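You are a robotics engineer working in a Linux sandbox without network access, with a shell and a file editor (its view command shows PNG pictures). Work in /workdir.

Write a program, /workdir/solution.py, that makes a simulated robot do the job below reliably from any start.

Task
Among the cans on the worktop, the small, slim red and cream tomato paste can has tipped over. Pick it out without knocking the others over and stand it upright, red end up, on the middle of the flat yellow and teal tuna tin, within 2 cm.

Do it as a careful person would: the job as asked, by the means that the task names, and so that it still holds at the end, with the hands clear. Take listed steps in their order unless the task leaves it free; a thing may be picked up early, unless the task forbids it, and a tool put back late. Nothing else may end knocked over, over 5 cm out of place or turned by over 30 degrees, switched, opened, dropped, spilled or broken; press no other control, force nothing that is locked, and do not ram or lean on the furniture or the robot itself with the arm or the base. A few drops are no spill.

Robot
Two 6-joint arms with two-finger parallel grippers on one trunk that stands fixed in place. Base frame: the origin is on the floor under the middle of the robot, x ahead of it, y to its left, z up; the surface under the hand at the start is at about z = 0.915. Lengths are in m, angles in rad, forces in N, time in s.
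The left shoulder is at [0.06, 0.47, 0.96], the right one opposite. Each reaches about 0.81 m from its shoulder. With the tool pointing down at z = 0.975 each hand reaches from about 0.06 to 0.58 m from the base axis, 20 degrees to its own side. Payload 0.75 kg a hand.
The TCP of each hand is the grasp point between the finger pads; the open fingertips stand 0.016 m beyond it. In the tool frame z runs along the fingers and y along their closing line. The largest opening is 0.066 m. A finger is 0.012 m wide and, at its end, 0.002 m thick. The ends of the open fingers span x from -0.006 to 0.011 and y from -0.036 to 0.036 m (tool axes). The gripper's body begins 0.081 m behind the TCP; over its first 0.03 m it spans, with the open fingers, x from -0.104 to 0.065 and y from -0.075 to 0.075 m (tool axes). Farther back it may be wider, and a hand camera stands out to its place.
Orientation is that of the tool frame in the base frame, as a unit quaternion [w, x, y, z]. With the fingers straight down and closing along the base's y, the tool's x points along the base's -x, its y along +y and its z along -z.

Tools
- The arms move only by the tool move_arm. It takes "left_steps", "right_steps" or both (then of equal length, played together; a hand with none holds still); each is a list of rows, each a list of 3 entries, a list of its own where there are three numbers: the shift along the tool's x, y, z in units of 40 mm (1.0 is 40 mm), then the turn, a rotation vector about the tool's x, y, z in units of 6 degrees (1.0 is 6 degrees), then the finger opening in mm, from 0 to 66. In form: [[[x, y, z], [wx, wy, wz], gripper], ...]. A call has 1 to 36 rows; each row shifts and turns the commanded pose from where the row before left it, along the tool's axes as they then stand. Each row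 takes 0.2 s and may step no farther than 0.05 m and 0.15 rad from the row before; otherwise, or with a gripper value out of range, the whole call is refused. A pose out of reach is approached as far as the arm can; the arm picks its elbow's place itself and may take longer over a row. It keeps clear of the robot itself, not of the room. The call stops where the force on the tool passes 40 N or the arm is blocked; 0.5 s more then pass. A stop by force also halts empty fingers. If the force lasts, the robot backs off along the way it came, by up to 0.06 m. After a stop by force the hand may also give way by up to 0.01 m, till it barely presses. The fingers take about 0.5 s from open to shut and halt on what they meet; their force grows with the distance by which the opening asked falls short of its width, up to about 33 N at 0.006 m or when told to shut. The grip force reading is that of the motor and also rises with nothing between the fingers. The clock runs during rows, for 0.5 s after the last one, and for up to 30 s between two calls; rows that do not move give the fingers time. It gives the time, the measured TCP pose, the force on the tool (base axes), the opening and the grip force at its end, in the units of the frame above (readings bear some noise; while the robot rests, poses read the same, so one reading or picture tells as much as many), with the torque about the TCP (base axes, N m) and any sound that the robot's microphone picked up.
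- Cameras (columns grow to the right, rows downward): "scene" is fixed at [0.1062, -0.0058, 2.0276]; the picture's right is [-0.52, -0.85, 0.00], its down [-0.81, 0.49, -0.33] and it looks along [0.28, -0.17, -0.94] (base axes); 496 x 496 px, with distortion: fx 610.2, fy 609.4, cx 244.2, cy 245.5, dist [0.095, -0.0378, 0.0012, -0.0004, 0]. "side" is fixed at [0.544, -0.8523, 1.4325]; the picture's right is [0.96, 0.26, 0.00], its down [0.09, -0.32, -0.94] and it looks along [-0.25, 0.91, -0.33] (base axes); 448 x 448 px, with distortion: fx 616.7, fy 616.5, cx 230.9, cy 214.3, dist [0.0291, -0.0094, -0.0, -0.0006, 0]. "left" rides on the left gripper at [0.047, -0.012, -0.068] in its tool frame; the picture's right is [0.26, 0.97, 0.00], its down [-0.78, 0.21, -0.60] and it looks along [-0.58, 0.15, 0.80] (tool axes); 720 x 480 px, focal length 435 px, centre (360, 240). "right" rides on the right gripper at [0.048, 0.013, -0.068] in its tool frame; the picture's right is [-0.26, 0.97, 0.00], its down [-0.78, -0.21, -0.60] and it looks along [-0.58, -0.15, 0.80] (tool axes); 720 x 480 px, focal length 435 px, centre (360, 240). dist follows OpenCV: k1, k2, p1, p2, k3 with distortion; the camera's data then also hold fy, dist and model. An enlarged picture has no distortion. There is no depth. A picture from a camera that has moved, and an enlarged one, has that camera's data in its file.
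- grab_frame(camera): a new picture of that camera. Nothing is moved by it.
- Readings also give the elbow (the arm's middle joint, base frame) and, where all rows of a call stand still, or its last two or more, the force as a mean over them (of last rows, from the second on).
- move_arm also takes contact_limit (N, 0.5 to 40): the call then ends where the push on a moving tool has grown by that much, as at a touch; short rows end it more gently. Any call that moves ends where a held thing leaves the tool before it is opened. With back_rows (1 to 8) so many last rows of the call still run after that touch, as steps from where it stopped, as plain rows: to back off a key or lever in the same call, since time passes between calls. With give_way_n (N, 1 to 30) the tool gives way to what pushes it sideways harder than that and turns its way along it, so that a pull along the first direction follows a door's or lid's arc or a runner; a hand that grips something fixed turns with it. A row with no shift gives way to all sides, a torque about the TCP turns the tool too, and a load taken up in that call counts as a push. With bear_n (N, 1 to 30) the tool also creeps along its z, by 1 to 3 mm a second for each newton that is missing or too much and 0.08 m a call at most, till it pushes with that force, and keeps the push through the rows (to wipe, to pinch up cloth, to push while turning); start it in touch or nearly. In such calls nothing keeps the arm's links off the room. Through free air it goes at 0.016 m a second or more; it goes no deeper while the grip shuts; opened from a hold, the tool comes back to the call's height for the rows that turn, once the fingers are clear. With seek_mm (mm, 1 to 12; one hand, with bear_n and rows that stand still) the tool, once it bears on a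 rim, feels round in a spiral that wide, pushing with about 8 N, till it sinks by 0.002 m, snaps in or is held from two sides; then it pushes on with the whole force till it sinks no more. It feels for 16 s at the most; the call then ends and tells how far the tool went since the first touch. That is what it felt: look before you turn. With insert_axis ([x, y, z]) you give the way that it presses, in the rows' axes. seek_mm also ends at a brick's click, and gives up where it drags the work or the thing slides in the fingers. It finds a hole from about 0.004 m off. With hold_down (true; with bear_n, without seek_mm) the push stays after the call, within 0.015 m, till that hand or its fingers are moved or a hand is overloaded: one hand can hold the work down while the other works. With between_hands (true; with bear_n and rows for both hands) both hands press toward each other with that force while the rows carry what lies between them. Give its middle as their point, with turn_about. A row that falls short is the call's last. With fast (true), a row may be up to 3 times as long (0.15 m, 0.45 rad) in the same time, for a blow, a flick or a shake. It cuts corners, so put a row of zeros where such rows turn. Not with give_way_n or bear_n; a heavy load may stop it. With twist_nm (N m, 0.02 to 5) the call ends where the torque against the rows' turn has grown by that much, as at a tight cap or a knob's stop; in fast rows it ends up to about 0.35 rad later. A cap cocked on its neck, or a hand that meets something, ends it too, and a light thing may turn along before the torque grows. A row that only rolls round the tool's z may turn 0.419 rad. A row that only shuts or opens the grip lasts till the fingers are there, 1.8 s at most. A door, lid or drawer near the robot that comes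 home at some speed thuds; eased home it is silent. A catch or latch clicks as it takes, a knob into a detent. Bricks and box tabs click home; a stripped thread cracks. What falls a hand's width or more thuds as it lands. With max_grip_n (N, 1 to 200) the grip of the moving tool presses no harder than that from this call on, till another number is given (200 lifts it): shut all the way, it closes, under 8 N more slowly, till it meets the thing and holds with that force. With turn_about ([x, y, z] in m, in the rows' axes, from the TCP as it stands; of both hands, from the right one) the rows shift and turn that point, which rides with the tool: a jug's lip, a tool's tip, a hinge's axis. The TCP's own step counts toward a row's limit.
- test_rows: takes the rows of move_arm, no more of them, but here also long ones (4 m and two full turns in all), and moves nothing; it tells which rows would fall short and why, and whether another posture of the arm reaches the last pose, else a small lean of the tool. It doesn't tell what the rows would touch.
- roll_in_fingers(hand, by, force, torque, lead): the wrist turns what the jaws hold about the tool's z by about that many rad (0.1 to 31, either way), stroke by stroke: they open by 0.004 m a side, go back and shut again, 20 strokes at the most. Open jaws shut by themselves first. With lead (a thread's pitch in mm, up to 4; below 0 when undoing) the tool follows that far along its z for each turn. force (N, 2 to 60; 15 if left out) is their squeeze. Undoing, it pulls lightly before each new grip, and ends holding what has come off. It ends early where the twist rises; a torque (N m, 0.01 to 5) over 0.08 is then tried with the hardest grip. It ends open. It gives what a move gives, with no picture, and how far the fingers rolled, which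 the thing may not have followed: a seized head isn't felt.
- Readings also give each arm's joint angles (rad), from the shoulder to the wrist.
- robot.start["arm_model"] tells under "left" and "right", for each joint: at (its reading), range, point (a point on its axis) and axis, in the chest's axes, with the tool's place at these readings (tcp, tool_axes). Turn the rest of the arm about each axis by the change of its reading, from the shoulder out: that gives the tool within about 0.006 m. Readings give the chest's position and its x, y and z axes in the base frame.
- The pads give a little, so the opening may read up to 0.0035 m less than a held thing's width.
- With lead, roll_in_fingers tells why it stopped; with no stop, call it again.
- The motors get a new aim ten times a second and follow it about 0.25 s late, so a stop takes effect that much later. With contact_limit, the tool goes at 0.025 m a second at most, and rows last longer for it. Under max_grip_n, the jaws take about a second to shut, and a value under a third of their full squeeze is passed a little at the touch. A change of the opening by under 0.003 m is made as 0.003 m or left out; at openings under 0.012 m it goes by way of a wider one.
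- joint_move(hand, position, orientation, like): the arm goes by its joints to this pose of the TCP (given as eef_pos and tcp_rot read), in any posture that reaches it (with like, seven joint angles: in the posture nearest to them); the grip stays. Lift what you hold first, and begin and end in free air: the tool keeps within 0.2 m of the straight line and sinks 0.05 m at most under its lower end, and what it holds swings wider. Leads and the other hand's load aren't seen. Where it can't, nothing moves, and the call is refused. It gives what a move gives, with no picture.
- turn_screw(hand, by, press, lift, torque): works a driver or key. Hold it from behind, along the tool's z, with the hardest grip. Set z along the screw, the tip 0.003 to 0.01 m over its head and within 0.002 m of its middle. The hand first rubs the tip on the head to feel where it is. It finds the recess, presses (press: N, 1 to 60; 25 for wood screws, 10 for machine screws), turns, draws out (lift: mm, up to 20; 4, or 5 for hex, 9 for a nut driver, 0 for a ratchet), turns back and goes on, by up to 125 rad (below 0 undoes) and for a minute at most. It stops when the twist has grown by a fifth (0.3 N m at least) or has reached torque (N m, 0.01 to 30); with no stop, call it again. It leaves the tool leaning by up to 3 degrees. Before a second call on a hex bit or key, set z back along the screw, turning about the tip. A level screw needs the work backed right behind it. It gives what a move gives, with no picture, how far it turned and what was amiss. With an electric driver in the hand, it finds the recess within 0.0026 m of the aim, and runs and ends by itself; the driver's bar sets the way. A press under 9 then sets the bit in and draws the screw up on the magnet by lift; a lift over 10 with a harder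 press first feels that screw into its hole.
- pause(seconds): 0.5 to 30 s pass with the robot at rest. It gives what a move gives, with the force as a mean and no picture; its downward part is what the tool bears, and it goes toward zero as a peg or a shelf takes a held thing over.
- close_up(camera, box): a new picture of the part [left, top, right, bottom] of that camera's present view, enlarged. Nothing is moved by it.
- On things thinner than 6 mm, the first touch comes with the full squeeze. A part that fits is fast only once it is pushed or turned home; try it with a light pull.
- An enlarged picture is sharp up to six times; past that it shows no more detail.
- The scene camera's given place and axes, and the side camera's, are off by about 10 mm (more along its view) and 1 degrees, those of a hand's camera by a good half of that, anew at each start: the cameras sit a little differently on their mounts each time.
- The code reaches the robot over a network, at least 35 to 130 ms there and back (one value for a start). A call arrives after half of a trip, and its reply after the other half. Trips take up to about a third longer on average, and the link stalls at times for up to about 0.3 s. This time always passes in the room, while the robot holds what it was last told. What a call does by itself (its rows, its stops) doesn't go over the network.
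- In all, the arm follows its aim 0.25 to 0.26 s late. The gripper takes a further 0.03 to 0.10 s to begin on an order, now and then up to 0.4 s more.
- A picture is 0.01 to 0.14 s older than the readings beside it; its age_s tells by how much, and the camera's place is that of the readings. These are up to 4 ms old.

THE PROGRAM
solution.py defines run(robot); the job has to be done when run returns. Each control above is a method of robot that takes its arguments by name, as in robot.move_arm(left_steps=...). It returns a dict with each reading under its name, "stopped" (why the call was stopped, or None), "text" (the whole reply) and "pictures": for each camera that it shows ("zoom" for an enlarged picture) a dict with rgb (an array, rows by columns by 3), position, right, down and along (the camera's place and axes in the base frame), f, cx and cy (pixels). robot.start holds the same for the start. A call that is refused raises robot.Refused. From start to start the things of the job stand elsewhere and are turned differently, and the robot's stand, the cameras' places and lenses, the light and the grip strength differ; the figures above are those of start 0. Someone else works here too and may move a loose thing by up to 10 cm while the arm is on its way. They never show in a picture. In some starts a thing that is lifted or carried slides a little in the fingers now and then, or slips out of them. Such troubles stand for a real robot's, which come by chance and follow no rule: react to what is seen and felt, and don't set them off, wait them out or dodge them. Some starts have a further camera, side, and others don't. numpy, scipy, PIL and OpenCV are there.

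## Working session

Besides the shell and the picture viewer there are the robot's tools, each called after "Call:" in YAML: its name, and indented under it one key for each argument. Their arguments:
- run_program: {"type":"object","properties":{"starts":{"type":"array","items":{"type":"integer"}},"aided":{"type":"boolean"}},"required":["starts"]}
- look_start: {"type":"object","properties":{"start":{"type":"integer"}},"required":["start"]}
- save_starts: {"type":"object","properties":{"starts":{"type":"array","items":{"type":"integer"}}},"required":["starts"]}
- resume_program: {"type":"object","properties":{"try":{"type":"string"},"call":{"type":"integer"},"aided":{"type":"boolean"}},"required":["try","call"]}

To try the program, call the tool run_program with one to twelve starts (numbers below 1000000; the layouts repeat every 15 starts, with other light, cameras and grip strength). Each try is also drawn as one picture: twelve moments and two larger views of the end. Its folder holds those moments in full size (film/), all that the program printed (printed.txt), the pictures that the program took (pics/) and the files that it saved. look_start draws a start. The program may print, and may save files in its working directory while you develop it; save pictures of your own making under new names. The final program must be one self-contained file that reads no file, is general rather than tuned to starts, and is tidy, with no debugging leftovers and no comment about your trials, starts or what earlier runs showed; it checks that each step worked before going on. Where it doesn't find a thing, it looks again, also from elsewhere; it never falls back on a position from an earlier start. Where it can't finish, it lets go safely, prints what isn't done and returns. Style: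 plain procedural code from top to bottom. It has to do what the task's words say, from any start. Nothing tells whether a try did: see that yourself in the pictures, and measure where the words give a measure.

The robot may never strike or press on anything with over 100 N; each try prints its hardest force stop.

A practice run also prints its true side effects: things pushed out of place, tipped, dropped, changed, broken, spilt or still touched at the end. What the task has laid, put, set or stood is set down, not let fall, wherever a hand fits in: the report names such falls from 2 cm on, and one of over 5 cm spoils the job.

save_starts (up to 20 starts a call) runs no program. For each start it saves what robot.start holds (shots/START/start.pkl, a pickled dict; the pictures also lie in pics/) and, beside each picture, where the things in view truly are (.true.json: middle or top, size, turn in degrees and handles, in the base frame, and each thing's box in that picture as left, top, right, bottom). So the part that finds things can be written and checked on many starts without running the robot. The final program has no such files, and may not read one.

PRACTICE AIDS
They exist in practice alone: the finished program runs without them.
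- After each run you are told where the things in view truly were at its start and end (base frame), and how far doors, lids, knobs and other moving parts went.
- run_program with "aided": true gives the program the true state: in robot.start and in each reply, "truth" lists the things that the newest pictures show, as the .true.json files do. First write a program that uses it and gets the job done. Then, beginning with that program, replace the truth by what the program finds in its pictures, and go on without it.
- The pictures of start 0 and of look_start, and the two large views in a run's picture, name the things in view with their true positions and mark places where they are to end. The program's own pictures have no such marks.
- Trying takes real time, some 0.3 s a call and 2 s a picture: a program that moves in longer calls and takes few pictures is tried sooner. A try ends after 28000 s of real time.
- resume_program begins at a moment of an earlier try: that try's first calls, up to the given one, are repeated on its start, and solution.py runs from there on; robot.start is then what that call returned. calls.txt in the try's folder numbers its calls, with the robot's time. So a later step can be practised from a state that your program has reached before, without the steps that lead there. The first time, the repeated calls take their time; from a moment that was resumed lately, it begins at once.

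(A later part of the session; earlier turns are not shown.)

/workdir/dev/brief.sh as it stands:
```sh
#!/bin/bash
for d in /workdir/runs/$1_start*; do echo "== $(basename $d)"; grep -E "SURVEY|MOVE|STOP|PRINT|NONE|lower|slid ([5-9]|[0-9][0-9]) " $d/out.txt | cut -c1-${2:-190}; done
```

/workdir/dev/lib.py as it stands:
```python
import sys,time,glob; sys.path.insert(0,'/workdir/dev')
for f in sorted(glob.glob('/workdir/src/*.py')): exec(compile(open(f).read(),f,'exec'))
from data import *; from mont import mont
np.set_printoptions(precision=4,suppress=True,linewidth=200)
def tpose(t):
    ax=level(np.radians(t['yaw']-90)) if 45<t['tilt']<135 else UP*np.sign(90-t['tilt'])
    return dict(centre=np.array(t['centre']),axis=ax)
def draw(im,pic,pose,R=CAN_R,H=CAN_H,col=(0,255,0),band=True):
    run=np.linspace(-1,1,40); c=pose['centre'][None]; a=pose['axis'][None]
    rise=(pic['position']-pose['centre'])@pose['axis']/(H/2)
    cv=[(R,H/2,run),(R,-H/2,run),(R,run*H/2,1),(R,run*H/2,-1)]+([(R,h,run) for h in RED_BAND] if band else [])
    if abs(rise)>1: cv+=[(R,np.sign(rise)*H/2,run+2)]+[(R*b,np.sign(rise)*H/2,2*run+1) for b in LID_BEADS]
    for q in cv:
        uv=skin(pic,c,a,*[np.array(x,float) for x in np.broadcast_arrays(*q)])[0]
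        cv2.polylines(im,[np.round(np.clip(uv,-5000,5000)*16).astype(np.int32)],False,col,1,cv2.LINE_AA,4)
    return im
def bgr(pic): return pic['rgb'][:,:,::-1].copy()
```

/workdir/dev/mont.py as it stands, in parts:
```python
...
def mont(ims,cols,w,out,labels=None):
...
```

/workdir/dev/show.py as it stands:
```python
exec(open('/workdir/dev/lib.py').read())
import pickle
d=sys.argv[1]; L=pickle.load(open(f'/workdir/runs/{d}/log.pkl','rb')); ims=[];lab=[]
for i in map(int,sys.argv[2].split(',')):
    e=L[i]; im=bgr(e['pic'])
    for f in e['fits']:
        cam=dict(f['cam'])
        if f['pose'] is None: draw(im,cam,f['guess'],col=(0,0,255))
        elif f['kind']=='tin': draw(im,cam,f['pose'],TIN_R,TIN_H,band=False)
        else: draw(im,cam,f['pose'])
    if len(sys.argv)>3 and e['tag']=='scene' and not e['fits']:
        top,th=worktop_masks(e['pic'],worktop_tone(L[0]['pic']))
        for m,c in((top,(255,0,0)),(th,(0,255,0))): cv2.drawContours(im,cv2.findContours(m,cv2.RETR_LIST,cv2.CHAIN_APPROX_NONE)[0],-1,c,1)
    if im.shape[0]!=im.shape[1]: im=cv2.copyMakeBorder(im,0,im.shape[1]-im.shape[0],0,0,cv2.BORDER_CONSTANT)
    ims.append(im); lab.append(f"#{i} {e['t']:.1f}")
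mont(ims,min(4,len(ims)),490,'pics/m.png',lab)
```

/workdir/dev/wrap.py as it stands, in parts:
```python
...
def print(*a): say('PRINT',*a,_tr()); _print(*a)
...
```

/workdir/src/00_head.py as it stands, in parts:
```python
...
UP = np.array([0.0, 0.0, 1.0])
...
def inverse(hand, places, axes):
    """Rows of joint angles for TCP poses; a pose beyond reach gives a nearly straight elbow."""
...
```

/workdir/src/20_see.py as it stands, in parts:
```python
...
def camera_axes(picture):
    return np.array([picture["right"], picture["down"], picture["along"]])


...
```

```bash
cd /workdir && dev/brief.sh 021 170 | grep -v "^ *[0-9.]* lower" ; sed -n 1,200p runs/021_start33/out.txt | cut -c1-170 | head -50
```

```text
== 021_start17
   0.0 SURVEY [0.4219 0.062  0.942 ] [-1.   -0.01  0.  ] tin [ 0.3125 -0.1805  0.955 ] off inf 
   0.0 MOVE left al 0.008 dp 0.003 end 1 lean 32 from v0 to -24 goal [ 0.375  -0.05    0.9575] lift [-0.0212 -0.0001  0.0545] 0.1s
  60.3 SURVEY [ 0.3731 -0.0453  0.9575] [0. 0. 1.] tin [ 0.3124 -0.1802  0.955 ] off inf 
  60.3 MOVE right al 0.008 dp 0.003 end 1.0 lean 45 from 19 to 19 goal [ 0.3124 -0.1802  0.9975] lift [-0.0268 -0.009   0.068 ] 0.1s
 115.2 SURVEY [ 0.3139 -0.1759  0.9975] [0. 0. 1.] tin [ 0.311  -0.1817  0.955 ] off 0.006452559921289711 
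 115.2 PRINT Done: the can stands on the tin, red end up, 6 mm off its middle. 
== 021_start20
   0.0 SURVEY [0.4263 0.1162 0.942 ] [-1.  0.  0.] tin [0.3329 0.0647 0.955 ] off inf 
   0.0 MOVE left al 0.008 dp 0.003 end 1 lean 26 from v0 to -22 goal [ 0.4    -0.05    0.9575] lift [-0.0213  0.0211  0.0715] 1.6s
  24.7 held slid 9 [ 0. -0.  5.] 28 w 0.0523
  58.1 SURVEY [ 0.4048 -0.046   0.9575] [0. 0. 1.] tin [0.331  0.0643 0.955 ] off inf 
  58.1 MOVE right al 0.008 dp 0.003 end 1.0 lean 45 from 16 to 16 goal [0.331  0.0643 0.9975] lift [-0.0272 -0.0077  0.068 ] 0.0s
 112.8 SURVEY [0.3369 0.0665 0.9975] [0. 0. 1.] tin [0.3314 0.0624 0.955 ] off 0.006901692987704303 
 112.8 PRINT Done: the can stands on the tin, red end up, 7 mm off its middle. 
== 021_start33
   0.0 SURVEY [0.4363 0.055  0.942 ] [-1.    0.01  0.  ] tin [ 0.3452 -0.0498  0.955 ] off inf 
   0.0 MOVE left al 0.008 dp 0.003 end 1 lean 32 from v0 to 1 goal [0.4    0.075  0.9575] lift [-0.0212  0.0002  0.0545] 0.2s
  25.5 STOP stopped in row 6 (left hand): the held thing left the tool; the commanded pose is now the measured one
  25.5 PRINT Starting over: the left arm was stopped: stopped in row 6 (left hand): the held thing left the tool; the commanded pose is now the measured one. 
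  35.0 SURVEY [0.4228 0.0582 0.942 ] [-1.  0. -0.] tin [ 0.3452 -0.0498  0.955 ] off inf 
  35.0 MOVE left al 0.008 dp 0.003 end 1 lean 32 from v0 to 1 goal [0.4    0.075  0.9575] lift [-0.0212  0.0001  0.0545] 0.1s
  90.2 SURVEY [0.3954 0.0684 0.9575] [0. 0. 1.] tin [ 0.3452 -0.0498  0.955 ] off inf 
  90.2 MOVE left al 0.008 dp 0.003 end 1.0 lean 45 from 0 to 0 goal [ 0.3452 -0.0498  0.9975] lift [-0.0283  0.0001  0.068 ] 0.0s
 140.6 SURVEY [ 0.3407 -0.0477  0.9975] [0. 0. 1.] tin [ 0.3467 -0.0495  0.955 ] off 0.006326543688596549 
 140.6 PRINT Done: the can stands on the tin, red end up, 6 mm off its middle. 
== 021_start38
   0.0 SURVEY [0.4117 0.0366 0.942 ] [-1. -0.  0.] tin [ 0.3224 -0.1077  0.955 ] off inf 
   0.0 MOVE left al 0.008 dp 0.003 end 1 lean 32 from v0 to -20 goal [0.375  0.025  0.9575] lift [-0.0212 -0.0001  0.0545] 0.1s
  20.1 held slid 7 [ 5. -3.  7.] 33 w 0.052
  52.5 SURVEY [0.3717 0.033  0.9575] [0. 0. 1.] tin [ 0.3225 -0.1077  0.955 ] off inf 
  52.5 MOVE right al 0.008 dp 0.003 end 1.0 lean 45 from 23 to 23 goal [ 0.3225 -0.1077  0.9975] lift [-0.026  -0.0111  0.068 ] 0.0s
 103.1 SURVEY [ 0.3233 -0.1041  0.9975] [0. 0. 1.] tin [ 0.3228 -0.1045  0.955 ] off 0.0007151669258410871 
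 103.1 PRINT Done: the can stands on the tin, red end up, 1 mm off its middle. 
== 021_start4
   0.0 SURVEY [0.5023 0.1264 0.942 ] [-1.   -0.02 -0.  ] tin [ 0.4831 -0.1152  0.955 ] off inf 
   0.0 MOVE left al 0.008 dp 0.003 end 1 lean 32 from v0 to -12 goal [0.475  0.025  0.9575] lift [-0.0212 -0.0003  0.0545] 0.1s
  32.9 held slid 23 [16. -2. 20.] 68 w 0.0534
  47.9 #13 near NONE
  47.9 #14 near NONE
  47.9 PRINT Starting over: the can is not where it was. 
  53.7 SURVEY [0.4468 0.0199 0.942 ] [-0.9   0.43  0.  ] tin [ 0.4831 -0.1153  0.955 ] off inf 
  53.7 MOVE left al 0.008 dp 0.003 end 1 lean 32 from v0 to -14 goal [0.45   0.025  0.9575] lift [-0.0191  0.0091  0.0545] 0.1s
 112.0 SURVEY [0.4514 0.0262 0.9575] [0. 0. 1.] tin [ 0.4831 -0.1152  0.955 ] off inf 
 112.0 MOVE right al 0.008 dp 0.003 end 1.0 lean 45 from 17 to 17 goal [ 0.4831 -0.1152  0.9975] lift [-0.0271 -0.0081  0.068 ] 0.1s
 156.6 SURVEY [ 0.4863 -0.1153  0.9975] [0. 0. 1.] tin [ 0.4826 -0.1142  0.955 ] off 0.003884994736752616 
 156.6 PRINT Done: the can stands on the tin, red end up, 4 mm off its middle. 
== 021_start6
   0.0 SURVEY [0.4195 0.1092 0.942 ] [-1.    0.01  0.  ] tin [ 0.3344 -0.1548  0.955 ] off inf 
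   0.0 MOVE left al 0.008 dp 0.003 end 1 lean 32 from v0 to -21 goal [0.375  0.     0.9575] lift [-0.0212  0.0003  0.0545] 0.1s
  28.3 held slid 8 [ 3. -1.  4.] 33 w 0.0522
  56.8 SURVEY [0.3691 0.0062 0.9575] [0. 0. 1.] tin [ 0.3339 -0.1552  0.955 ] off inf 
  56.8 MOVE right al 0.008 dp 0.003 end 1.0 lean 45 from 22 to 22 goal [ 0.3339 -0.1552  0.9975] lift [-0.0262 -0.0106  0.068 ] 0.1s
  75.8 PRINT Starting over: the can is not where it was. 
  82.0 SURVEY [ 0.296  -0.0069  0.9575] [0. 0. 1.] tin [ 0.3342 -0.1545  0.955 ] off inf 
  82.0 MOVE right al 0.008 dp 0.003 end 1.0 lean 45 from 28 to 28 goal [ 0.3342 -0.1545  0.9975] lift [-0.025  -0.0133  0.068 ] 0.1s
 134.0 SURVEY [ 0.3383 -0.155   0.9975] [0. 0. 1.] tin [ 0.3313 -0.1562  0.955 ] off 0.007179643922799891 
 134.0 PRINT Done: the can stands on the tin, red end up, 7 mm off its middle. 
   0.0 #1 can 1.57 [0.4353 0.0529 0.9546] [-1.    0.01  0.  ] d [-1 -3 13]
   0.0 #2 tin 0.80 [ 0.3455 -0.0511  0.9578] [-0.01 -0.02  1.  ] d [ 1 -7 23]
   0.0 #3 tin 0.52 [ 0.5669 -0.3335  0.918 ] [-0.02  0.01  1.  ] d [  3  -5 -17]
   0.0 #4 tin 0.64 [0.548  0.0798 0.8834] [0.01 0.   1.  ] d [ 12  16 -52]
   0.0 #5 tin 0.53 [ 0.7598 -0.1977  0.9799] [-0.    0.03  1.  ] d [-16   2  45]
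   0.0 #6 tin 0.31 [0.3876 0.2293 0.8933] [0.   0.01 1.  ] d [  4  13 -42]
   0.0 #7 tin 0.35 [ 0.5761 -0.0638  0.8759] [-0.   -0.01  1.  ] d [ 12   4 -59]
   0.0 SURVEY [0.4363 0.055  0.942 ] [-1.    0.01  0.  ] tin [ 0.3452 -0.0498  0.955 ] off inf 
   0.0 MOVE left al 0.008 dp 0.003 end 1 lean 32 from v0 to 1 goal [0.4    0.075  0.9575] lift [-0.0212  0.0002  0.0545] 0.2s
  11.2 #9 near 2.07 [0.4252 0.0602 0.9318] [-1.   -0.03  0.05] d [-11   5 -10]
  13.9 #10 near 2.06 [0.4289 0.0636 0.9321] [-1.   -0.05  0.06] d [4 3 0]
  16.4 #11 near 2.03 [0.4312 0.0644 0.9342] [-1.   -0.05  0.05] d [2 1 2]
  18.5 #12 near 2.07 [0.4329 0.065  0.9361] [-1.   -0.06  0.04] d [2 1 2]
  22.0 #13 near 2.19 [0.4358 0.0654 0.9379] [-1.   -0.07  0.03] d [ 2 -1  1]
  22.0 held slid 2 [10.  1.  1.] 32 w 0.052
  25.5 STOP stopped in row 6 (left hand): the held thing left the tool; the commanded pose is now the measured one
  25.5 PRINT Starting over: the left arm was stopped: stopped in row 6 (left hand): the held thing left the tool; the commanded pose is now the measured one. 
  35.0 #16 can 1.57 [0.4216 0.0552 0.9594] [-1.    0.   -0.01] d [-2 -5 17]
  35.0 #17 tin 0.80 [ 0.3455 -0.0511  0.9578] [-0.01 -0.02  1.  ] d [ 1 -7 23]
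  35.0 SURVEY [0.4228 0.0582 0.942 ] [-1.  0. -0.] tin [ 0.3452 -0.0498  0.955 ] off inf 
  35.0 MOVE left al 0.008 dp 0.003 end 1 lean 32 from v0 to 1 goal [0.4    0.075  0.9575] lift [-0.0212  0.0001  0.0545] 0.1s
  43.8 #19 near 2.01 [0.4115 0.0635 0.932 ] [-1.   -0.04  0.05] d [-11   5 -10]
  46.6 #20 near 2.06 [0.4156 0.0668 0.9328] [-1.   -0.06  0.05] d [4 3 1]
  49.1 #21 near 2.04 [0.4178 0.0677 0.9348] [-1.   -0.06  0.05] d [2 1 2]
  53.0 #22 near 2.00 [0.4194 0.0683 0.9369] [-1.   -0.07  0.03] d [2 1 2]
  57.8 #23 near 2.18 [0.4221 0.0688 0.9381] [-1.   -0.08  0.03] d [ 1 -1  4]
  57.8 held slid 4 [11.  1. -1.] 32 w 0.0508
  60.8 #25 near 2.14 [0.3958 0.0671 0.9843] [-1.   -0.07  0.04] d [-1  0  0]
  60.8 held slid 1 [11.  1. -1.] 32 w 0.0508
  65.1 #26 near 2.22 [0.3966 0.0835 0.9908] [-0.42 -0.87  0.26] d [1 0 0]
  65.1 held slid 1 [10.  2. -1.] 32 w 0.0508
  70.2 #27 near 2.07 [0.3976 0.0845 0.9826] [-0.01  0.    1.  ] d [ 1 -1  0]
  70.2 held slid 1 [10.  1. -1.] 32 w 0.0508
  80.2 lower True [  1.4  -0.6 -26.9] z [0, 4, 0, -3, -7, -10, -14, -18, -22, -25, -25, -27, -27] fz [3, 5, 6, 4, 4, 5, 4, 5, 7, 9, 1] sense [ 1  1  1 -1 -1  1] [ 1  1  1
  85.4 #28 near 2.12 [0.393  0.0879 0.9421] [0.02 0.01 1.  ] d [ -4   3 -10]
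  90.2 #30 can 1.31 [0.3943 0.0642 0.981 ] [-0.02 -0.02  1.  ] d [-2 -4 23]
  90.2 #31 tin 0.80 [ 0.3454 -0.0511  0.9579] [-0.01 -0.02  1.  ] d [ 1 -7 23]
  90.2 SURVEY [0.3954 0.0684 0.9575] [0. 0. 1.] tin [ 0.3452 -0.0498  0.955 ] off inf 
  90.2 MOVE left al 0.008 dp 0.003 end 1.0 lean 45 from 0 to 0 goal [ 0.3452 -0.0498  0.9975] lift [-0.0283  0.0001  0.068 ] 0.0s
  97.1 #33 near 2.18 [0.3834 0.0815 0.9468] [0.01 0.01 1.  ] d [-12  13 -11]
  99.8 #34 near 2.11 [0.3921 0.0846 0.9455] [0.02 0.02 1.  ] d [ 9  3 -1]
 102.5 #35 near 2.07 [0.397  0.0851 0.9486] [0.02 0.03 1.  ] d [5 0 3]
 106.4 #36 near 1.80 [0.3968 0.0834 0.9497] [0.06 0.03 1.  ] d [ 0 -2  1]
 110.0 #37 near 2.08 [0.3959 0.0845 0.9521] [0.05 0.03 1.  ] d [-1  1  2]
 110.0 held slid 3 [7. 0. 1.] 45 w 0.0522
 112.9 #39 near 2.07 [0.367  0.084  1.0109] [0.08 0.02 1.  ] d [-1  0  0]
 112.9 held slid 1 [7. 1. 1.] 45 w 0.0522
 115.3 #40 near 2.13 [0.3581 0.0281 1.0211] [0.04 0.03 1.  ] d [0 0 0]
 115.3 held slid 0 [7. 0. 1.] 45 w 0.0522
 117.8 #41 near 2.12 [ 0.3471 -0.0366  1.0176] [0.06 0.03 1.  ] d [0 0 0]
```

View /workdir/runs/021_start33/film.png

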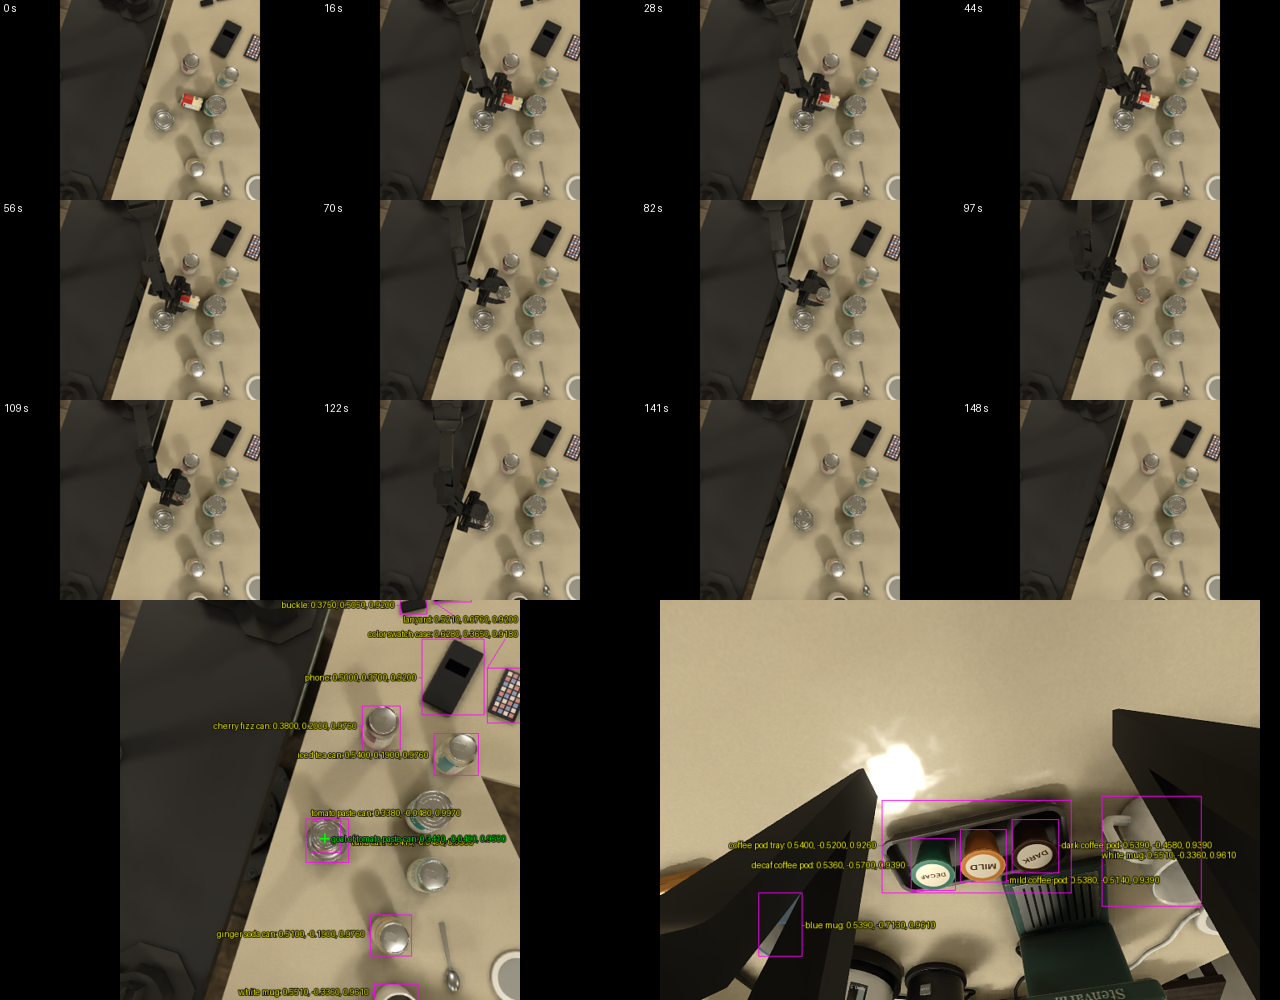

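```bash
cd /workdir && sed -n 1,30p runs/021_start4/out.txt | cut -c1-230; python3 dev/show.py 021_start4 8,10,11,12,13,14,15,16
```

```text
   0.0 #1 can 1.53 [0.5013 0.1263 0.9472] [-0.99 -0.02 -0.13] d [ 1 -2  5]
   0.0 #2 tin 1.04 [ 0.4821 -0.1137  0.9409] [ 0.   -0.02  1.  ] d [ 2 -2  6]
   0.0 SURVEY [0.5023 0.1264 0.942 ] [-1.   -0.02 -0.  ] tin [ 0.4831 -0.1152  0.955 ] off inf 
   0.0 MOVE left al 0.008 dp 0.003 end 1 lean 32 from v0 to -12 goal [0.475  0.025  0.9575] lift [-0.0212 -0.0003  0.0545] 0.1s
   9.2 #4 near 2.25 [0.4832 0.1155 0.9367] [-1.    0.03 -0.01] d [-19 -11  -5]
  11.8 #5 near 2.15 [0.4843 0.1124 0.9374] [-1.    0.03 -0.01] d [ 1 -3  1]
  14.0 #6 near 2.23 [0.4848 0.1106 0.9387] [-1.    0.03 -0.01] d [ 1 -2  1]
  17.1 #7 near 2.20 [0.4846 0.1089 0.94  ] [-1.    0.03 -0.01] d [ 0 -2  1]
  21.1 #8 near 2.25 [0.4848 0.1093 0.9418] [-1.    0.02 -0.03] d [-1  0  2]
  21.1 held slid 3 [ 9. -0. -1.] 31 w 0.0519
  23.9 #10 near 2.15 [0.4608 0.1089 0.9845] [-1.    0.03 -0.  ] d [0 0 0]
  23.9 held slid 0 [ 9. -0. -1.] 31 w 0.0519
  28.3 #11 near 2.17 [0.4608 0.0704 0.9995] [-0.55 -0.78  0.31] d [-1 -1  0]
  28.3 held slid 1 [ 7. -1. -1.] 35 w 0.0507
  32.9 #12 near 2.39 [0.4703 0.0045 0.9663] [-0.52  0.2   0.83] d [ 12  -3 -19]
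  32.9 held slid 23 [16. -2. 20.] 68 w 0.0534
  42.9 lower True [ -0.2  -1.  -13.7] z [-7, -1, 0, 1, -2, -3, -5, -9, -14, -14, -14] fz [-11, 2, 3, 4, 6, 5, 5, 7, -3] sense [ 1 -1 -1  1 -1 -1] [ 1  1  1 -1 -1  1]
  47.9 #13 near NONE
  47.9 #14 near NONE
  47.9 PRINT Starting over: the can is not where it was. 
  53.7 #16 can 1.28 [0.4448 0.021  0.9571] [-0.9   0.43  0.01] d [-3  1 15]
  53.7 #17 can 0.56 [ 0.6    -0.1358  0.923 ] [-0.02  0.03 -1.  ] d [  0   0 -35]
  53.7 #18 can 0.58 [ 0.4662 -0.0995  0.9829] [-0.02  0.01  1.  ] d [-2  4 25]
  53.7 #19 can 1.30 [0.4448 0.021  0.9576] [-0.9   0.43  0.01] d [ 29 -19  16]
  53.7 #20 can 0.33 [ 0.6226 -0.2424  0.9755] [-0.02  0.02 -1.  ] d [-5  2 18]
  53.7 #21 can 0.65 [0.4399 0.0128 0.8945] [-0.01 -0.01  1.  ] d [  8  -3 -63]
  53.7 #22 can 0.57 [0.4461 0.2698 0.9865] [ 0. -0.  1.] d [-2 -6 29]
  53.7 #23 can 0.49 [0.6061 0.01   1.0444] [0.02 0.01 1.  ] d [-30   6  87]
  53.7 #24 can 0.41 [ 0.6039 -0.3663  0.9743] [-0.01  0.    1.  ] d [ 0  6 17]
  53.7 #25 tin 1.05 [ 0.4821 -0.1137  0.9413] [ 0.   -0.02  1.  ] d [ 2 -2  6]
```

View /workdir/pics/m.png

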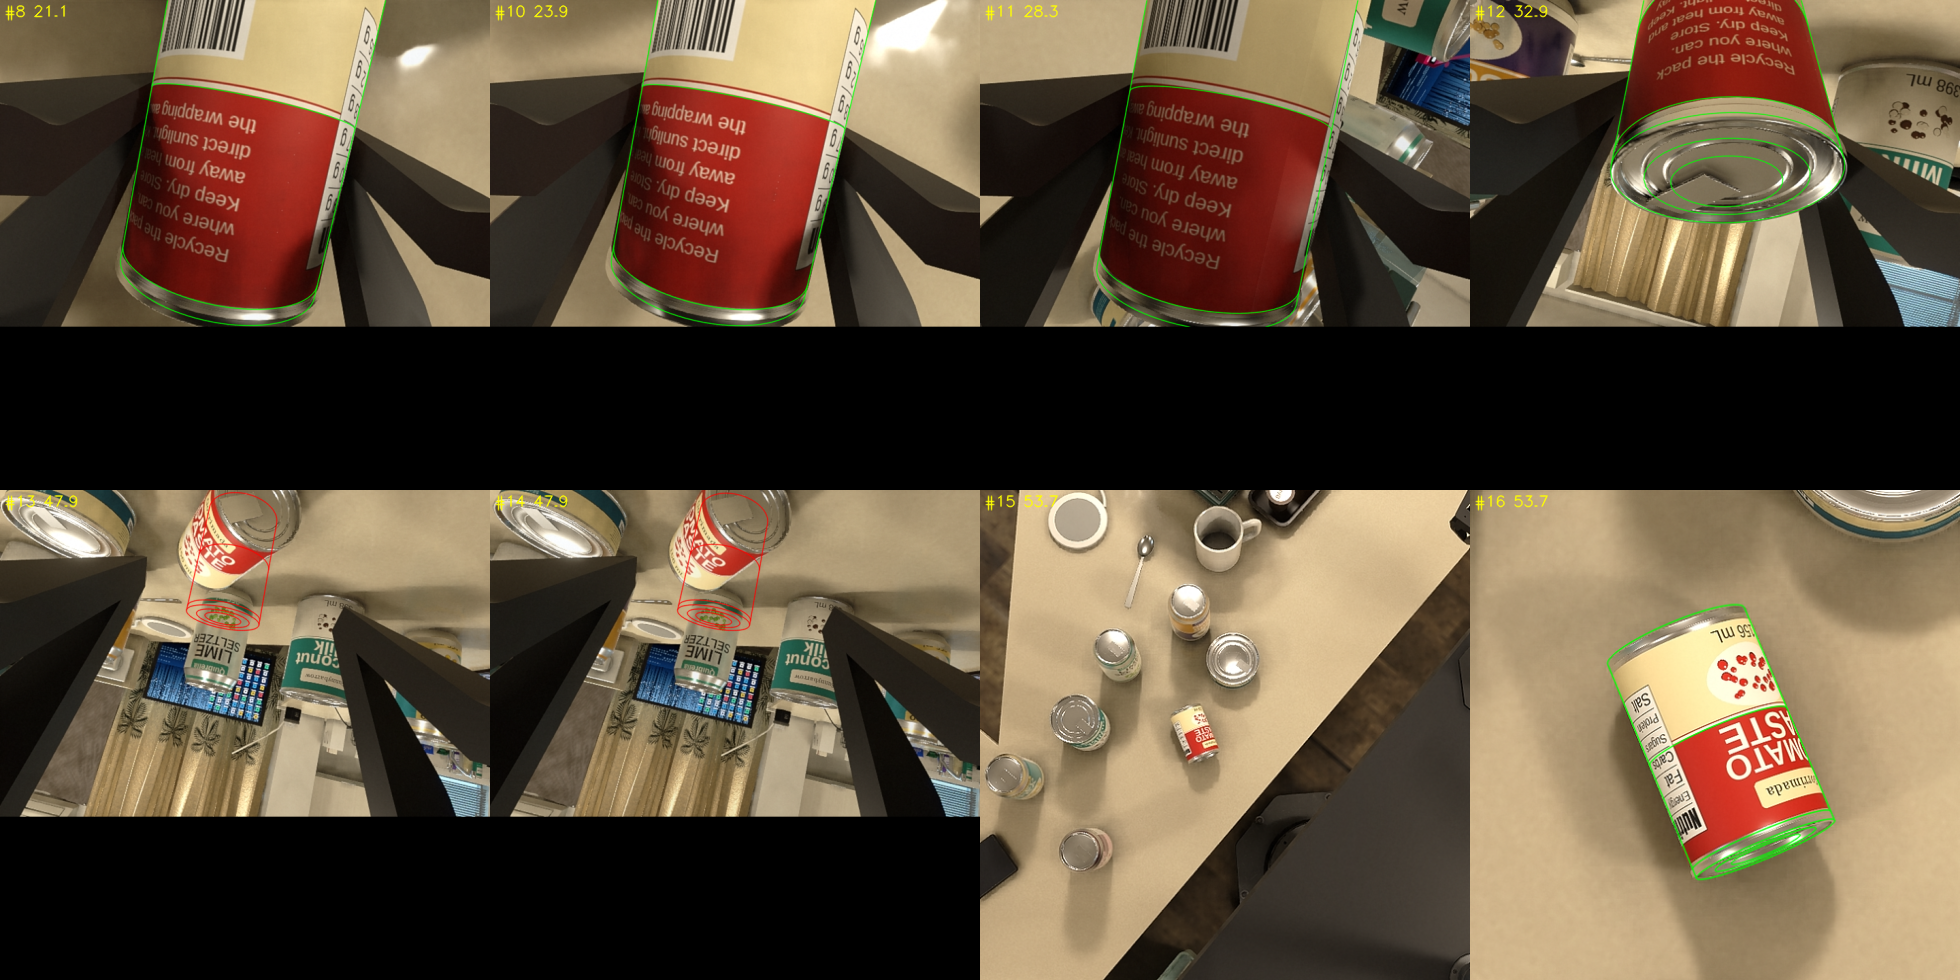

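```bash
cd /workdir && sed -n 20,50p runs/021_start4/calls.txt | cut -c1-260; ls runs/021_start4/film
```

```text
20 24.0 s grab_frame
21 28.3 s move_arm
22 28.4 s grab_frame
23 32.9 s move_arm
24 33.0 s grab_frame
25 34.9 s move_arm
26 35.6 s move_arm
27 36.5 s move_arm
28 37.4 s move_arm
29 38.2 s move_arm
30 38.9 s move_arm
31 39.6 s move_arm
32 40.5 s move_arm
33 41.3 s move_arm
34 42.1 s move_arm
35 42.9 s move_arm
36 44.2 s move_arm
37 46.1 s move_arm
38 47.9 s move_arm
39 47.9 s grab_frame
40 48.7 s grab_frame
41 53.7 s move_arm
42 53.8 s close_up
43 54.8 s close_up
44 55.5 s close_up
45 56.2 s close_up
46 56.9 s close_up
47 57.6 s close_up
48 58.3 s close_up
49 59.0 s close_up
50 59.9 s close_up
00_0s.png
01_16s.png
02_28s.png
03_41s.png
04_54s.png
05_69s.png
06_92s.png
07_103s.png
08_119s.png
09_133s.png
10_147s.png
11_159s.png
```

```bash
cd /workdir && cat > /tmp/a.py <<'EOF'
exec(open('/workdir/dev/lib.py').read())
import pickle
L=pickle.load(open('runs/021_start4/log.pkl','rb'))
for i in (8,10,11,12,13):
    p=L[i]['pic']; A=camera_axes(p)
    # tool axes from camera axes
    Ct=np.array([[0.26,0.97,0],[-0.78,0.21,-0.60],[-0.58,0.15,0.80]])
    T=Rotation.from_matrix(A.T@Ct).as_matrix(); place=p['position']-T@np.array([0.047,-0.012,-0.068])
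    print(i,place,'x',T[:,0].round(2),'y',T[:,1].round(2),'z',T[:,2].round(2),inverse('left',place,T)[0].round(2))
    f=L[i]['fits'][0]
    if f['pose']: print('   can',f['pose']['centre'],f['pose']['axis'],'held',(f['pose']['centre']-place)@T,f['pose']['axis']@T)
    if i==12:
        held=dict(centre=(f['pose']['centre']-place)@T,axis=f['pose']['axis']@T)
        righted = Rotation.from_rotvec(np.cross(T @ held["axis"], UP)).as_matrix() @ T
        print('righted',righted.round(2),righted@held['axis'],inverse('left',np.array([0.458,0.008,0.9575+0.025])-righted@held['centre'],righted)[0].round(2))
EOF
python3 /tmp/a.py
```

```text
8 [0.4786 0.1098 0.9371] x [ 0.84 -0.03  0.55] y [-0.03 -1.    0.  ] z [ 0.55 -0.02 -0.84] [ 0.86  0.46  1.44 -0.54  0.89 -2.05]
   can [0.4848 0.1093 0.9418] [-0.9993  0.0177 -0.0341] held [ 0.0078  0.0002 -0.0006] [-0.8548  0.0167 -0.5187]
10 [0.4546 0.1096 0.9801] x [ 0.86 -0.04  0.52] y [-0.04 -1.   -0.01] z [ 0.52 -0.01 -0.86] [ 0.89  0.39  1.4  -0.47  1.04 -2.12]
   can [0.4608 0.1089 0.9845] [-0.9997  0.0256 -0.0003] held [ 0.0077  0.0003 -0.0005] [-0.8564  0.0184 -0.516 ]
11 [0.4604 0.0642 0.9982] x [0.19 0.97 0.12] y [ 0.67 -0.22  0.71] z [ 0.72 -0.05 -0.7 ] [ 0.99  0.43  1.37 -0.78  0.95 -0.47]
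   can [0.4608 0.0704 0.9995] [-0.5466 -0.7765  0.3135] held [ 0.0063 -0.0002 -0.0009] [-0.8208  0.0235 -0.5707]
12 [0.4626 0.0066 0.9905] x [-0.55  0.14 -0.83] y [0.21 0.98 0.03] z [ 0.81 -0.15 -0.56] [ 1.06  0.54  1.31 -1.01  0.85  1.37]
   can [0.4703 0.0045 0.9663] [-0.525   0.1956  0.8283] held [ 0.0155 -0.0012  0.0202] [-0.3687  0.1085 -0.9232]
righted [[-0.88  0.24  0.41]
 [ 0.27  0.96 -0.01]
 [-0.4   0.1  -0.91]] [-0.0323  0.012   0.9994] [ 0.97  0.91  0.36 -0.34  1.61  0.63]
13 [0.3313 0.0328 1.0378] x [-0.71  0.15 -0.69] y [0.21 0.98 0.01] z [ 0.67 -0.14 -0.73] [ 1.25  0.26  1.48 -0.73  1.09  1.29]
```

View /workdir/runs/021_start4/film/03_41s.png

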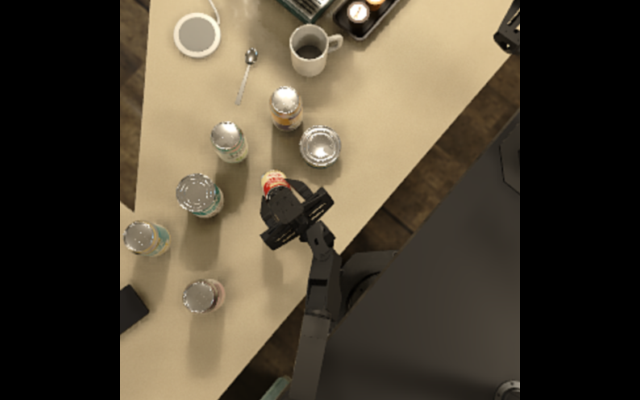

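```bash
cd /workdir && for f in runs/0{0[5-9],1[0-9],2[0-9]}_*/out.txt; do [ -f $f ] && grep -H -E "held slid|MOVE|STOP" $f | awk -v F=$f '{ if ($0 ~ /MOVE/) {n=0; mv=$0; sub(/.*MOVE/,"",mv); mv=substr(mv,1,48)} else if ($0 ~ /STOP/) {print F, "station", n, "STOP", substr($0,index($0,"STOP")+5,60), "|", mv} else { s=$0; sub(/.*held slid /,"",s); split(s,a," "); if (a[1]>=5) print F, "station", n, s, "| prev", p, "|", mv; p=s; n++ } }'; done | cut -c6-200; cat runs/0{0[5-9],1[0-9],2[0-9]}_*/out.txt 2>/dev/null | grep -c MOVE
```

```text
011_start2/out.txt station 0 STOP stopped in row 2 (right hand): the force on the tool passed  |  right lean 45 from 18 to 18 goal [ 0.3288 -0.17
011_start2/out.txt station 0 STOP stopped in row 1 (left hand): the force on the tool passed i |  left lean 45 from -60 to -60 goal [ 0.3288 -0.1
012_start2/out.txt station 1 STOP stopped in row 5 (left hand): the held thing left the tool;  |  left lean 32 from v0 to -22 goal [ 0.4    -0.05
012_start3/out.txt station 1 STOP stopped in row 6 (left hand): the held thing left the tool;  |  left lean 32 from v0 to -21 goal [0.325  0.075 
012_start3/out.txt station 1 STOP stopped in row 7 (left hand): the held thing left the tool;  |  left lean 21 from v0 to -21 goal [0.325  0.075 
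012_start5/out.txt station 2 STOP stopped in row 1 (right hand): the held thing left the tool; |  right lean 45 from 14 to 14 goal [0.3355 0.0349
013_start0/out.txt station 0 5 [ 4. -1.  6.] 39 w 0.0527 | prev  |  left lean 38 from v0 to 3 goal [0.475  0.025  0
013_start0/out.txt station 1 STOP stopped in row 1 (left hand): the held thing left the tool;  |  left lean 38 from v0 to 3 goal [0.475  0.025  0
013_start0/out.txt station 2 STOP stopped in row 1 (right hand): the held thing left the tool; |  right lean 45 from 15 to 15 goal [ 0.4873 -0.10
013_start0/out.txt station 2 6 [11. -1.  0.] 44 w 0.0508 | prev 1 [ 6. -0.  3.] 44 w 0.0525 |  right lean 45 from 17 to 17 goal [ 0.4874 -0.10
015_start11/out.txt station 0 5 [13. -0.  0.] 32 w 0.0508 | prev  |  right lean 32 from v0 to 89 goal [0.4    0.    
015_start12/out.txt station 0 9 [ 4. -1.  9.] -150 w 0.0531 | prev 1 [ 5.  1. -0.] 31 w 0.0517 |  right lean 30 from 0 to v0 goal [ 0.425 -0.325 
015_start12/out.txt station 0 8 [12.  0. -5.] -150 w 0.0493 | prev 0 [10. -1.  3.] 46 w 0.0518 |  right lean 30 from 4 to v0 goal [ 0.425 -0.325 
015_start12/out.txt station 0 7 [11.  0. -5.] -149 w 0.0495 | prev 1 [7. 1. 2.] 43 w 0.0526 |  right lean 30 from 4 to v0 goal [ 0.425 -0.325 
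015_start12/out.txt station 0 5 [ 4.  1. -1.] -144 w 0.0526 | prev 2 [ 7. -0.  1.] -147 w 0.0526 |  right lean 30 from 73 to v0 goal [ 0.425 -0.325
015_start14/out.txt station 0 10 [ 2. -3.  9.] 32 w 0.0514 | prev  |  left lean 32 from v10 to -23 goal [ 0.4    -0.0
015_start4/out.txt station 3 7 [12. -1. -4.] 36 w 0.0499 | prev 1 [ 7. -1. -0.] 36 w 0.0519 |  right lean 35 from 9 to 9 goal [ 0.4831 -0.1152
015_start6/out.txt station 4 STOP stopped in row 1 (right hand): the held thing left the tool; |  right lean 20 from 22 to v0 goal [ 0.375 -0.3  
015_start7/out.txt station 1 STOP stopped in row 6 (left hand): the held thing left the tool;  |  left lean 32 from v0 to -23 goal [ 0.375  -0.02
016_start25/out.txt station 0 5 [ 5.  1. -1.] 45 w 0.0524 | prev 0 [7. 1. 1.] 45 w 0.0528 |  right lean 45 from 65 to 65 goal [ 0.4333 -0.21
017_start19/out.txt station 5 11 [-1.  2. 12.] 6 w 0.0525 | prev 1 [7. 0. 6.] 1 w 0.0525 |  right al 0.008 dp 0.003 end 1.0 lean 35 from 59
017_start19/out.txt station 6 14 [9. 1. 3.] -0 w 0.0525 | prev 11 [-1.  2. 12.] 6 w 0.0525 |  right al 0.008 dp 0.003 end 1.0 lean 35 from 59
017_start19/out.txt station 7 5 [ 9.  0. -1.] 3 w 0.0509 | prev 14 [9. 1. 3.] -0 w 0.0525 |  right al 0.008 dp 0.003 end 1.0 lean 35 from 59
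017_start19/out.txt station 10 11 [ 1. -2.  1.] 13 w 0.0485 | prev 2 [10.  1. -3.] 6 w 0.0498 |  right al 0.008 dp 0.003 end 1.0 lean 35 from 59
017_start19/out.txt station 4 7 [ 4. -4.  5.] 32 w 0.0522 | prev 0 [ 6. -1.  4.] 45 w 0.0523 |  right al 0.008 dp 0.003 end 1.0 lean 45 from 8 
017_start19/out.txt station 1 STOP stopped in row 6 (right hand): the held thing left the tool; |  right al 0.022 dp -0.005 end 1 lean 20 from v25
017_start19/out.txt station 1 STOP stopped in row 7 (left hand): the held thing left the tool;  |  left al 0.022 dp -0.005 end 1 lean 40 from v25 
017_start23/out.txt station 6 STOP stopped in row 7 (right hand): the held thing left the tool; |  right al -0.018 dp -0.005 end 1 lean -20 from v
017_start23/out.txt station 6 6 [14.  1.  1.] 46 w 0.051 | prev 1 [9. 0. 3.] 44 w 0.0528 |  right al 0.008 dp -0.005 end 1 lean 40 from v25
017_start23/out.txt station 2 27 [30. -0. 14.] 29 w 0.054 | prev 1 [ 7. -0. -0.] 31 w 0.0522 |  left al 0.008 dp 0.003 end 1.0 lean 45 from -20
017_start28/out.txt station 4 6 [11.  0.  0.] -3 w 0.0513 | prev 0 [10. -0.  3.] 45 w 0.0521 |  right al 0.008 dp 0.003 end 1.0 lean 45 from -4
018_start17/out.txt station 2 5 [9. 1. 0.] 32 w 0.052 | prev 0 [ 7. -1.  5.] 33 w 0.052 |  left al 0.008 dp 0.003 end 1 lean 32 from v0 to
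018_start17/out.txt station 3 7 [ 6. -1.  6.] 33 w 0.052 | prev 5 [9. 1. 0.] 32 w 0.052 |  left al 0.008 dp 0.003 end 1 lean 32 from v0 to
021_start20/out.txt station 0 9 [ 0. -0.  5.] 28 w 0.0523 | prev  |  left al 0.008 dp 0.003 end 1 lean 26 from v0 to
021_start33/out.txt station 1 STOP stopped in row 6 (left hand): the held thing left the tool;  |  left al 0.008 dp 0.003 end 1 lean 32 from v0 to
021_start38/out.txt station 0 7 [ 5. -3.  7.] 33 w 0.052 | prev  |  left al 0.008 dp 0.003 end 1 lean 32 from v0 to
021_start4/out.txt station 3 23 [16. -2. 20.] 68 w 0.0534 | prev 1 [ 7. -1. -1.] 35 w 0.0507 |  left al 0.008 dp 0.003 end 1 lean 32 from v0 to
021_start6/out.txt station 1 8 [ 3. -1.  4.] 33 w 0.0522 | prev 3 [ 8. -0. -1.] 32 w 0.0522 |  left al 0.008 dp 0.003 end 1 lean 32 from v0 to
151
```

```bash
cd /workdir && grep -c "held slid" runs/0{1[2-9],2[0-9]}_*/out.txt | awk -F: '{s+=$2} END {print s" held checks"}'; grep -A1 NONE runs/0{1[2-9],2[0-9]}_*/out.txt | grep -v "^--" | cut -c6-150 | grep -B1 -E "held slid|near [0-9]"; echo; for f in runs/0{1[2-9],2[0-9]}_*/out.txt; do grep -B1 "held slid" $f | grep near | awk '{print $4}'; done | sort -n | head -12 | tr '\n' ' '
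```

```text
560 held checks
012_start5/out.txt:  74.7 #29 near NONE
012_start5/out.txt-  74.7 held slid 0 [ 8. -1.  1.] 44 w 0.0536
--
015_start11/out.txt:  70.9 #30 near NONE
015_start11/out.txt-  70.9 held slid 0 [ 8. -0.  4.] 45 w 0.052
--
015_start11/out.txt:  74.8 #33 near NONE
015_start11/out.txt-  74.8 held slid 0 [ 8. -0.  4.] 45 w 0.052
--
015_start11/out.txt:  77.8 #35 near NONE
015_start11/out.txt-  77.8 held slid 0 [ 8. -0.  4.] 45 w 0.052
--
015_start11/out.txt:  81.0 #37 near NONE
015_start11/out.txt-  81.0 held slid 0 [ 8. -0.  4.] 45 w 0.052
--
015_start12/out.txt: 222.9 #82 near NONE
015_start12/out.txt- 222.9 #83 near 2.00 [ 0.4131 -0.2215  1.0688] [-0.48  0.24 -0.84] d [ 1  0 30]
--
015_start6/out.txt:  94.9 #49 near NONE
015_start6/out.txt-  94.9 #50 near 2.08 [ 0.3863 -0.0058  1.0134] [ 0.1   0.06 -0.99] d [13 -9 56]
--
015_start6/out.txt: 150.8 #80 near NONE
015_start6/out.txt- 150.8 held slid 0 [ 8.  1. -1.] -158 w 0.0516
--
017_start16/out.txt: 201.9 #58 near NONE
017_start16/out.txt- 201.9 held slid 0 [23. -0. -4.] -20 w 0.053
--
017_start16/out.txt: 467.0 #114 near NONE
017_start16/out.txt- 467.0 held slid 0 [19.  1. 12.] 20 w 0.0535
017_start19/out.txt: 512.6 #158 near NONE
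017_start19/out.txt- 512.6 #159 near 1.66 [0.4643 0.0066 0.9654] [-0.88  0.48  0.04] d [ 0  0 30]
017_start19/out.txt: 516.1 #160 near NONE
017_start19/out.txt- 516.1 #161 near 1.92 [0.4289 0.0001 0.9764] [-1.    0.01 -0.01] d [ 0 -1 30]
--
017_start23/out.txt:  29.2 #12 near NONE
017_start23/out.txt-  29.2 held slid 0 [10.  0. -1.] 30 w 0.0534
--
017_start23/out.txt:  35.0 #14 near NONE
017_start23/out.txt-  35.0 held slid 0 [10.  0. -1.] 30 w 0.0534
--
017_start23/out.txt: 381.6 #122 near NONE
017_start23/out.txt- 381.6 held slid 0 [ 7. -0.  1.] 25 w 0.0501

NONE NONE NONE NONE NONE NONE NONE NONE NONE NONE NONE 1.48 
```

```bash
cd /workdir && cat > /tmp/a.py <<'EOF'
exec(open('/workdir/dev/lib.py').read())
import pickle
ims=[];lab=[]
for d,ii in (('012_start5',[29]),('015_start11',[29,34]),('015_start6',[79]),('017_start16',[57,113]),('017_start23',[11,121])):
    L=pickle.load(open(f'runs/{d}/log.pkl','rb'))
    for i in ii:
        e=L[i]; im=bgr(e['pic'])
        for f in e['fits']: draw(im,f['cam'],f['guess'],col=(0,255,0))
        ims.append(im); lab.append(f'{d} #{i}')
mont(ims,4,480,'pics/m.png',lab)
EOF
python3 /tmp/a.py
```

```text
(no output)
```

View /workdir/pics/m.png

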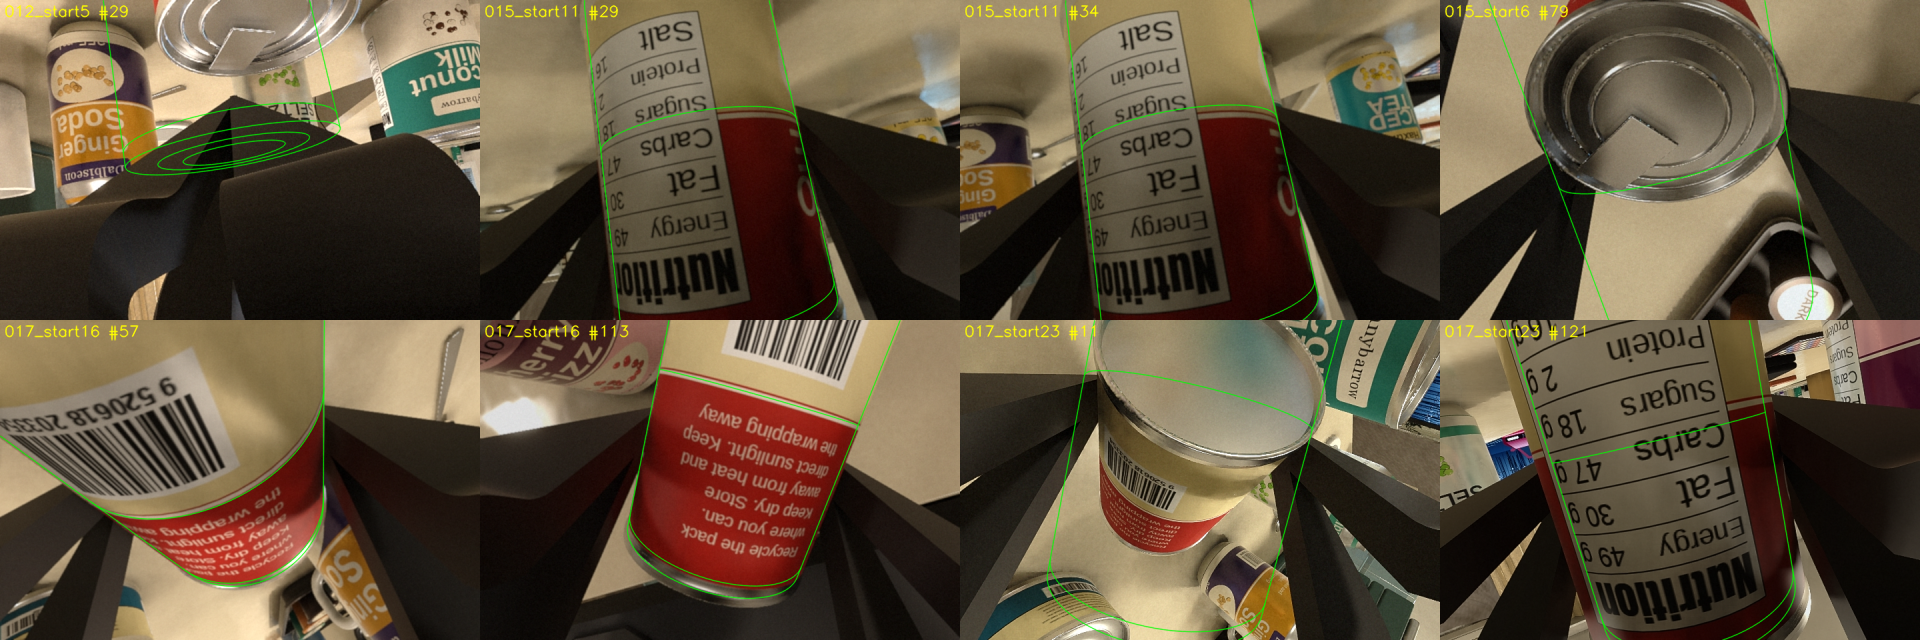

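```bash
cd /workdir && cat > /tmp/a.py <<'EOF'
exec(open('/workdir/dev/lib.py').read())
import pickle
D=[]
for f in sorted(glob.glob('runs/01[2-9]_*/log.pkl')+glob.glob('runs/02*/log.pkl')):
    L=pickle.load(open(f,'rb')); skip=-1
    for i,e in enumerate(L):
        if e['fits'] and 'pinch' in e['fits'][0]['guess'] and i!=skip:
            ft=e['fits'][0]; pose=ft['pose']
            if pose is None and i+1<len(L) and L[i+1]['fits'] and 'pinch' in L[i+1]['fits'][0]['guess'] and abs(L[i+1]['t']-e['t'])<0.01:
                skip=i+1; pose=L[i+1]['fits'][0]['pose']
            D.append(dict(name=f.split('/')[1]+f'#{i}',pic=dict(ft['cam'],rgb=e['pic']['rgb']),guess=ft['guess'],pose=pose,hand=e['tag']))
print(len(D),[d['name'] for d in D if d['pose'] is None])
pickle.dump(D,open('dev/held.pkl','wb'))
S=[d for d in D if d['pose'] is None or d['pose']['axis']@d['guess']['axis']<0.985 or np.linalg.norm(d['pose']['centre']-d['guess']['centre'])>0.012]
ims=[]
for d in S:
    im=bgr(d['pic']); draw(im,d['pic'],d['guess'],col=(255,0,0))
    if d['pose']: draw(im,d['pic'],d['pose'])
    ims.append(im)
mont(ims,5,390,'pics/m.png',[d['name'] for d in S])
EOF
python3 /tmp/a.py
```

```text
560 ['012_start5#28', '015_start11#29', '015_start11#32', '015_start11#34', '015_start11#36', '015_start6#79', '017_start16#57', '017_start16#113', '017_start23#11', '017_start23#13', '017_start23#121']
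```

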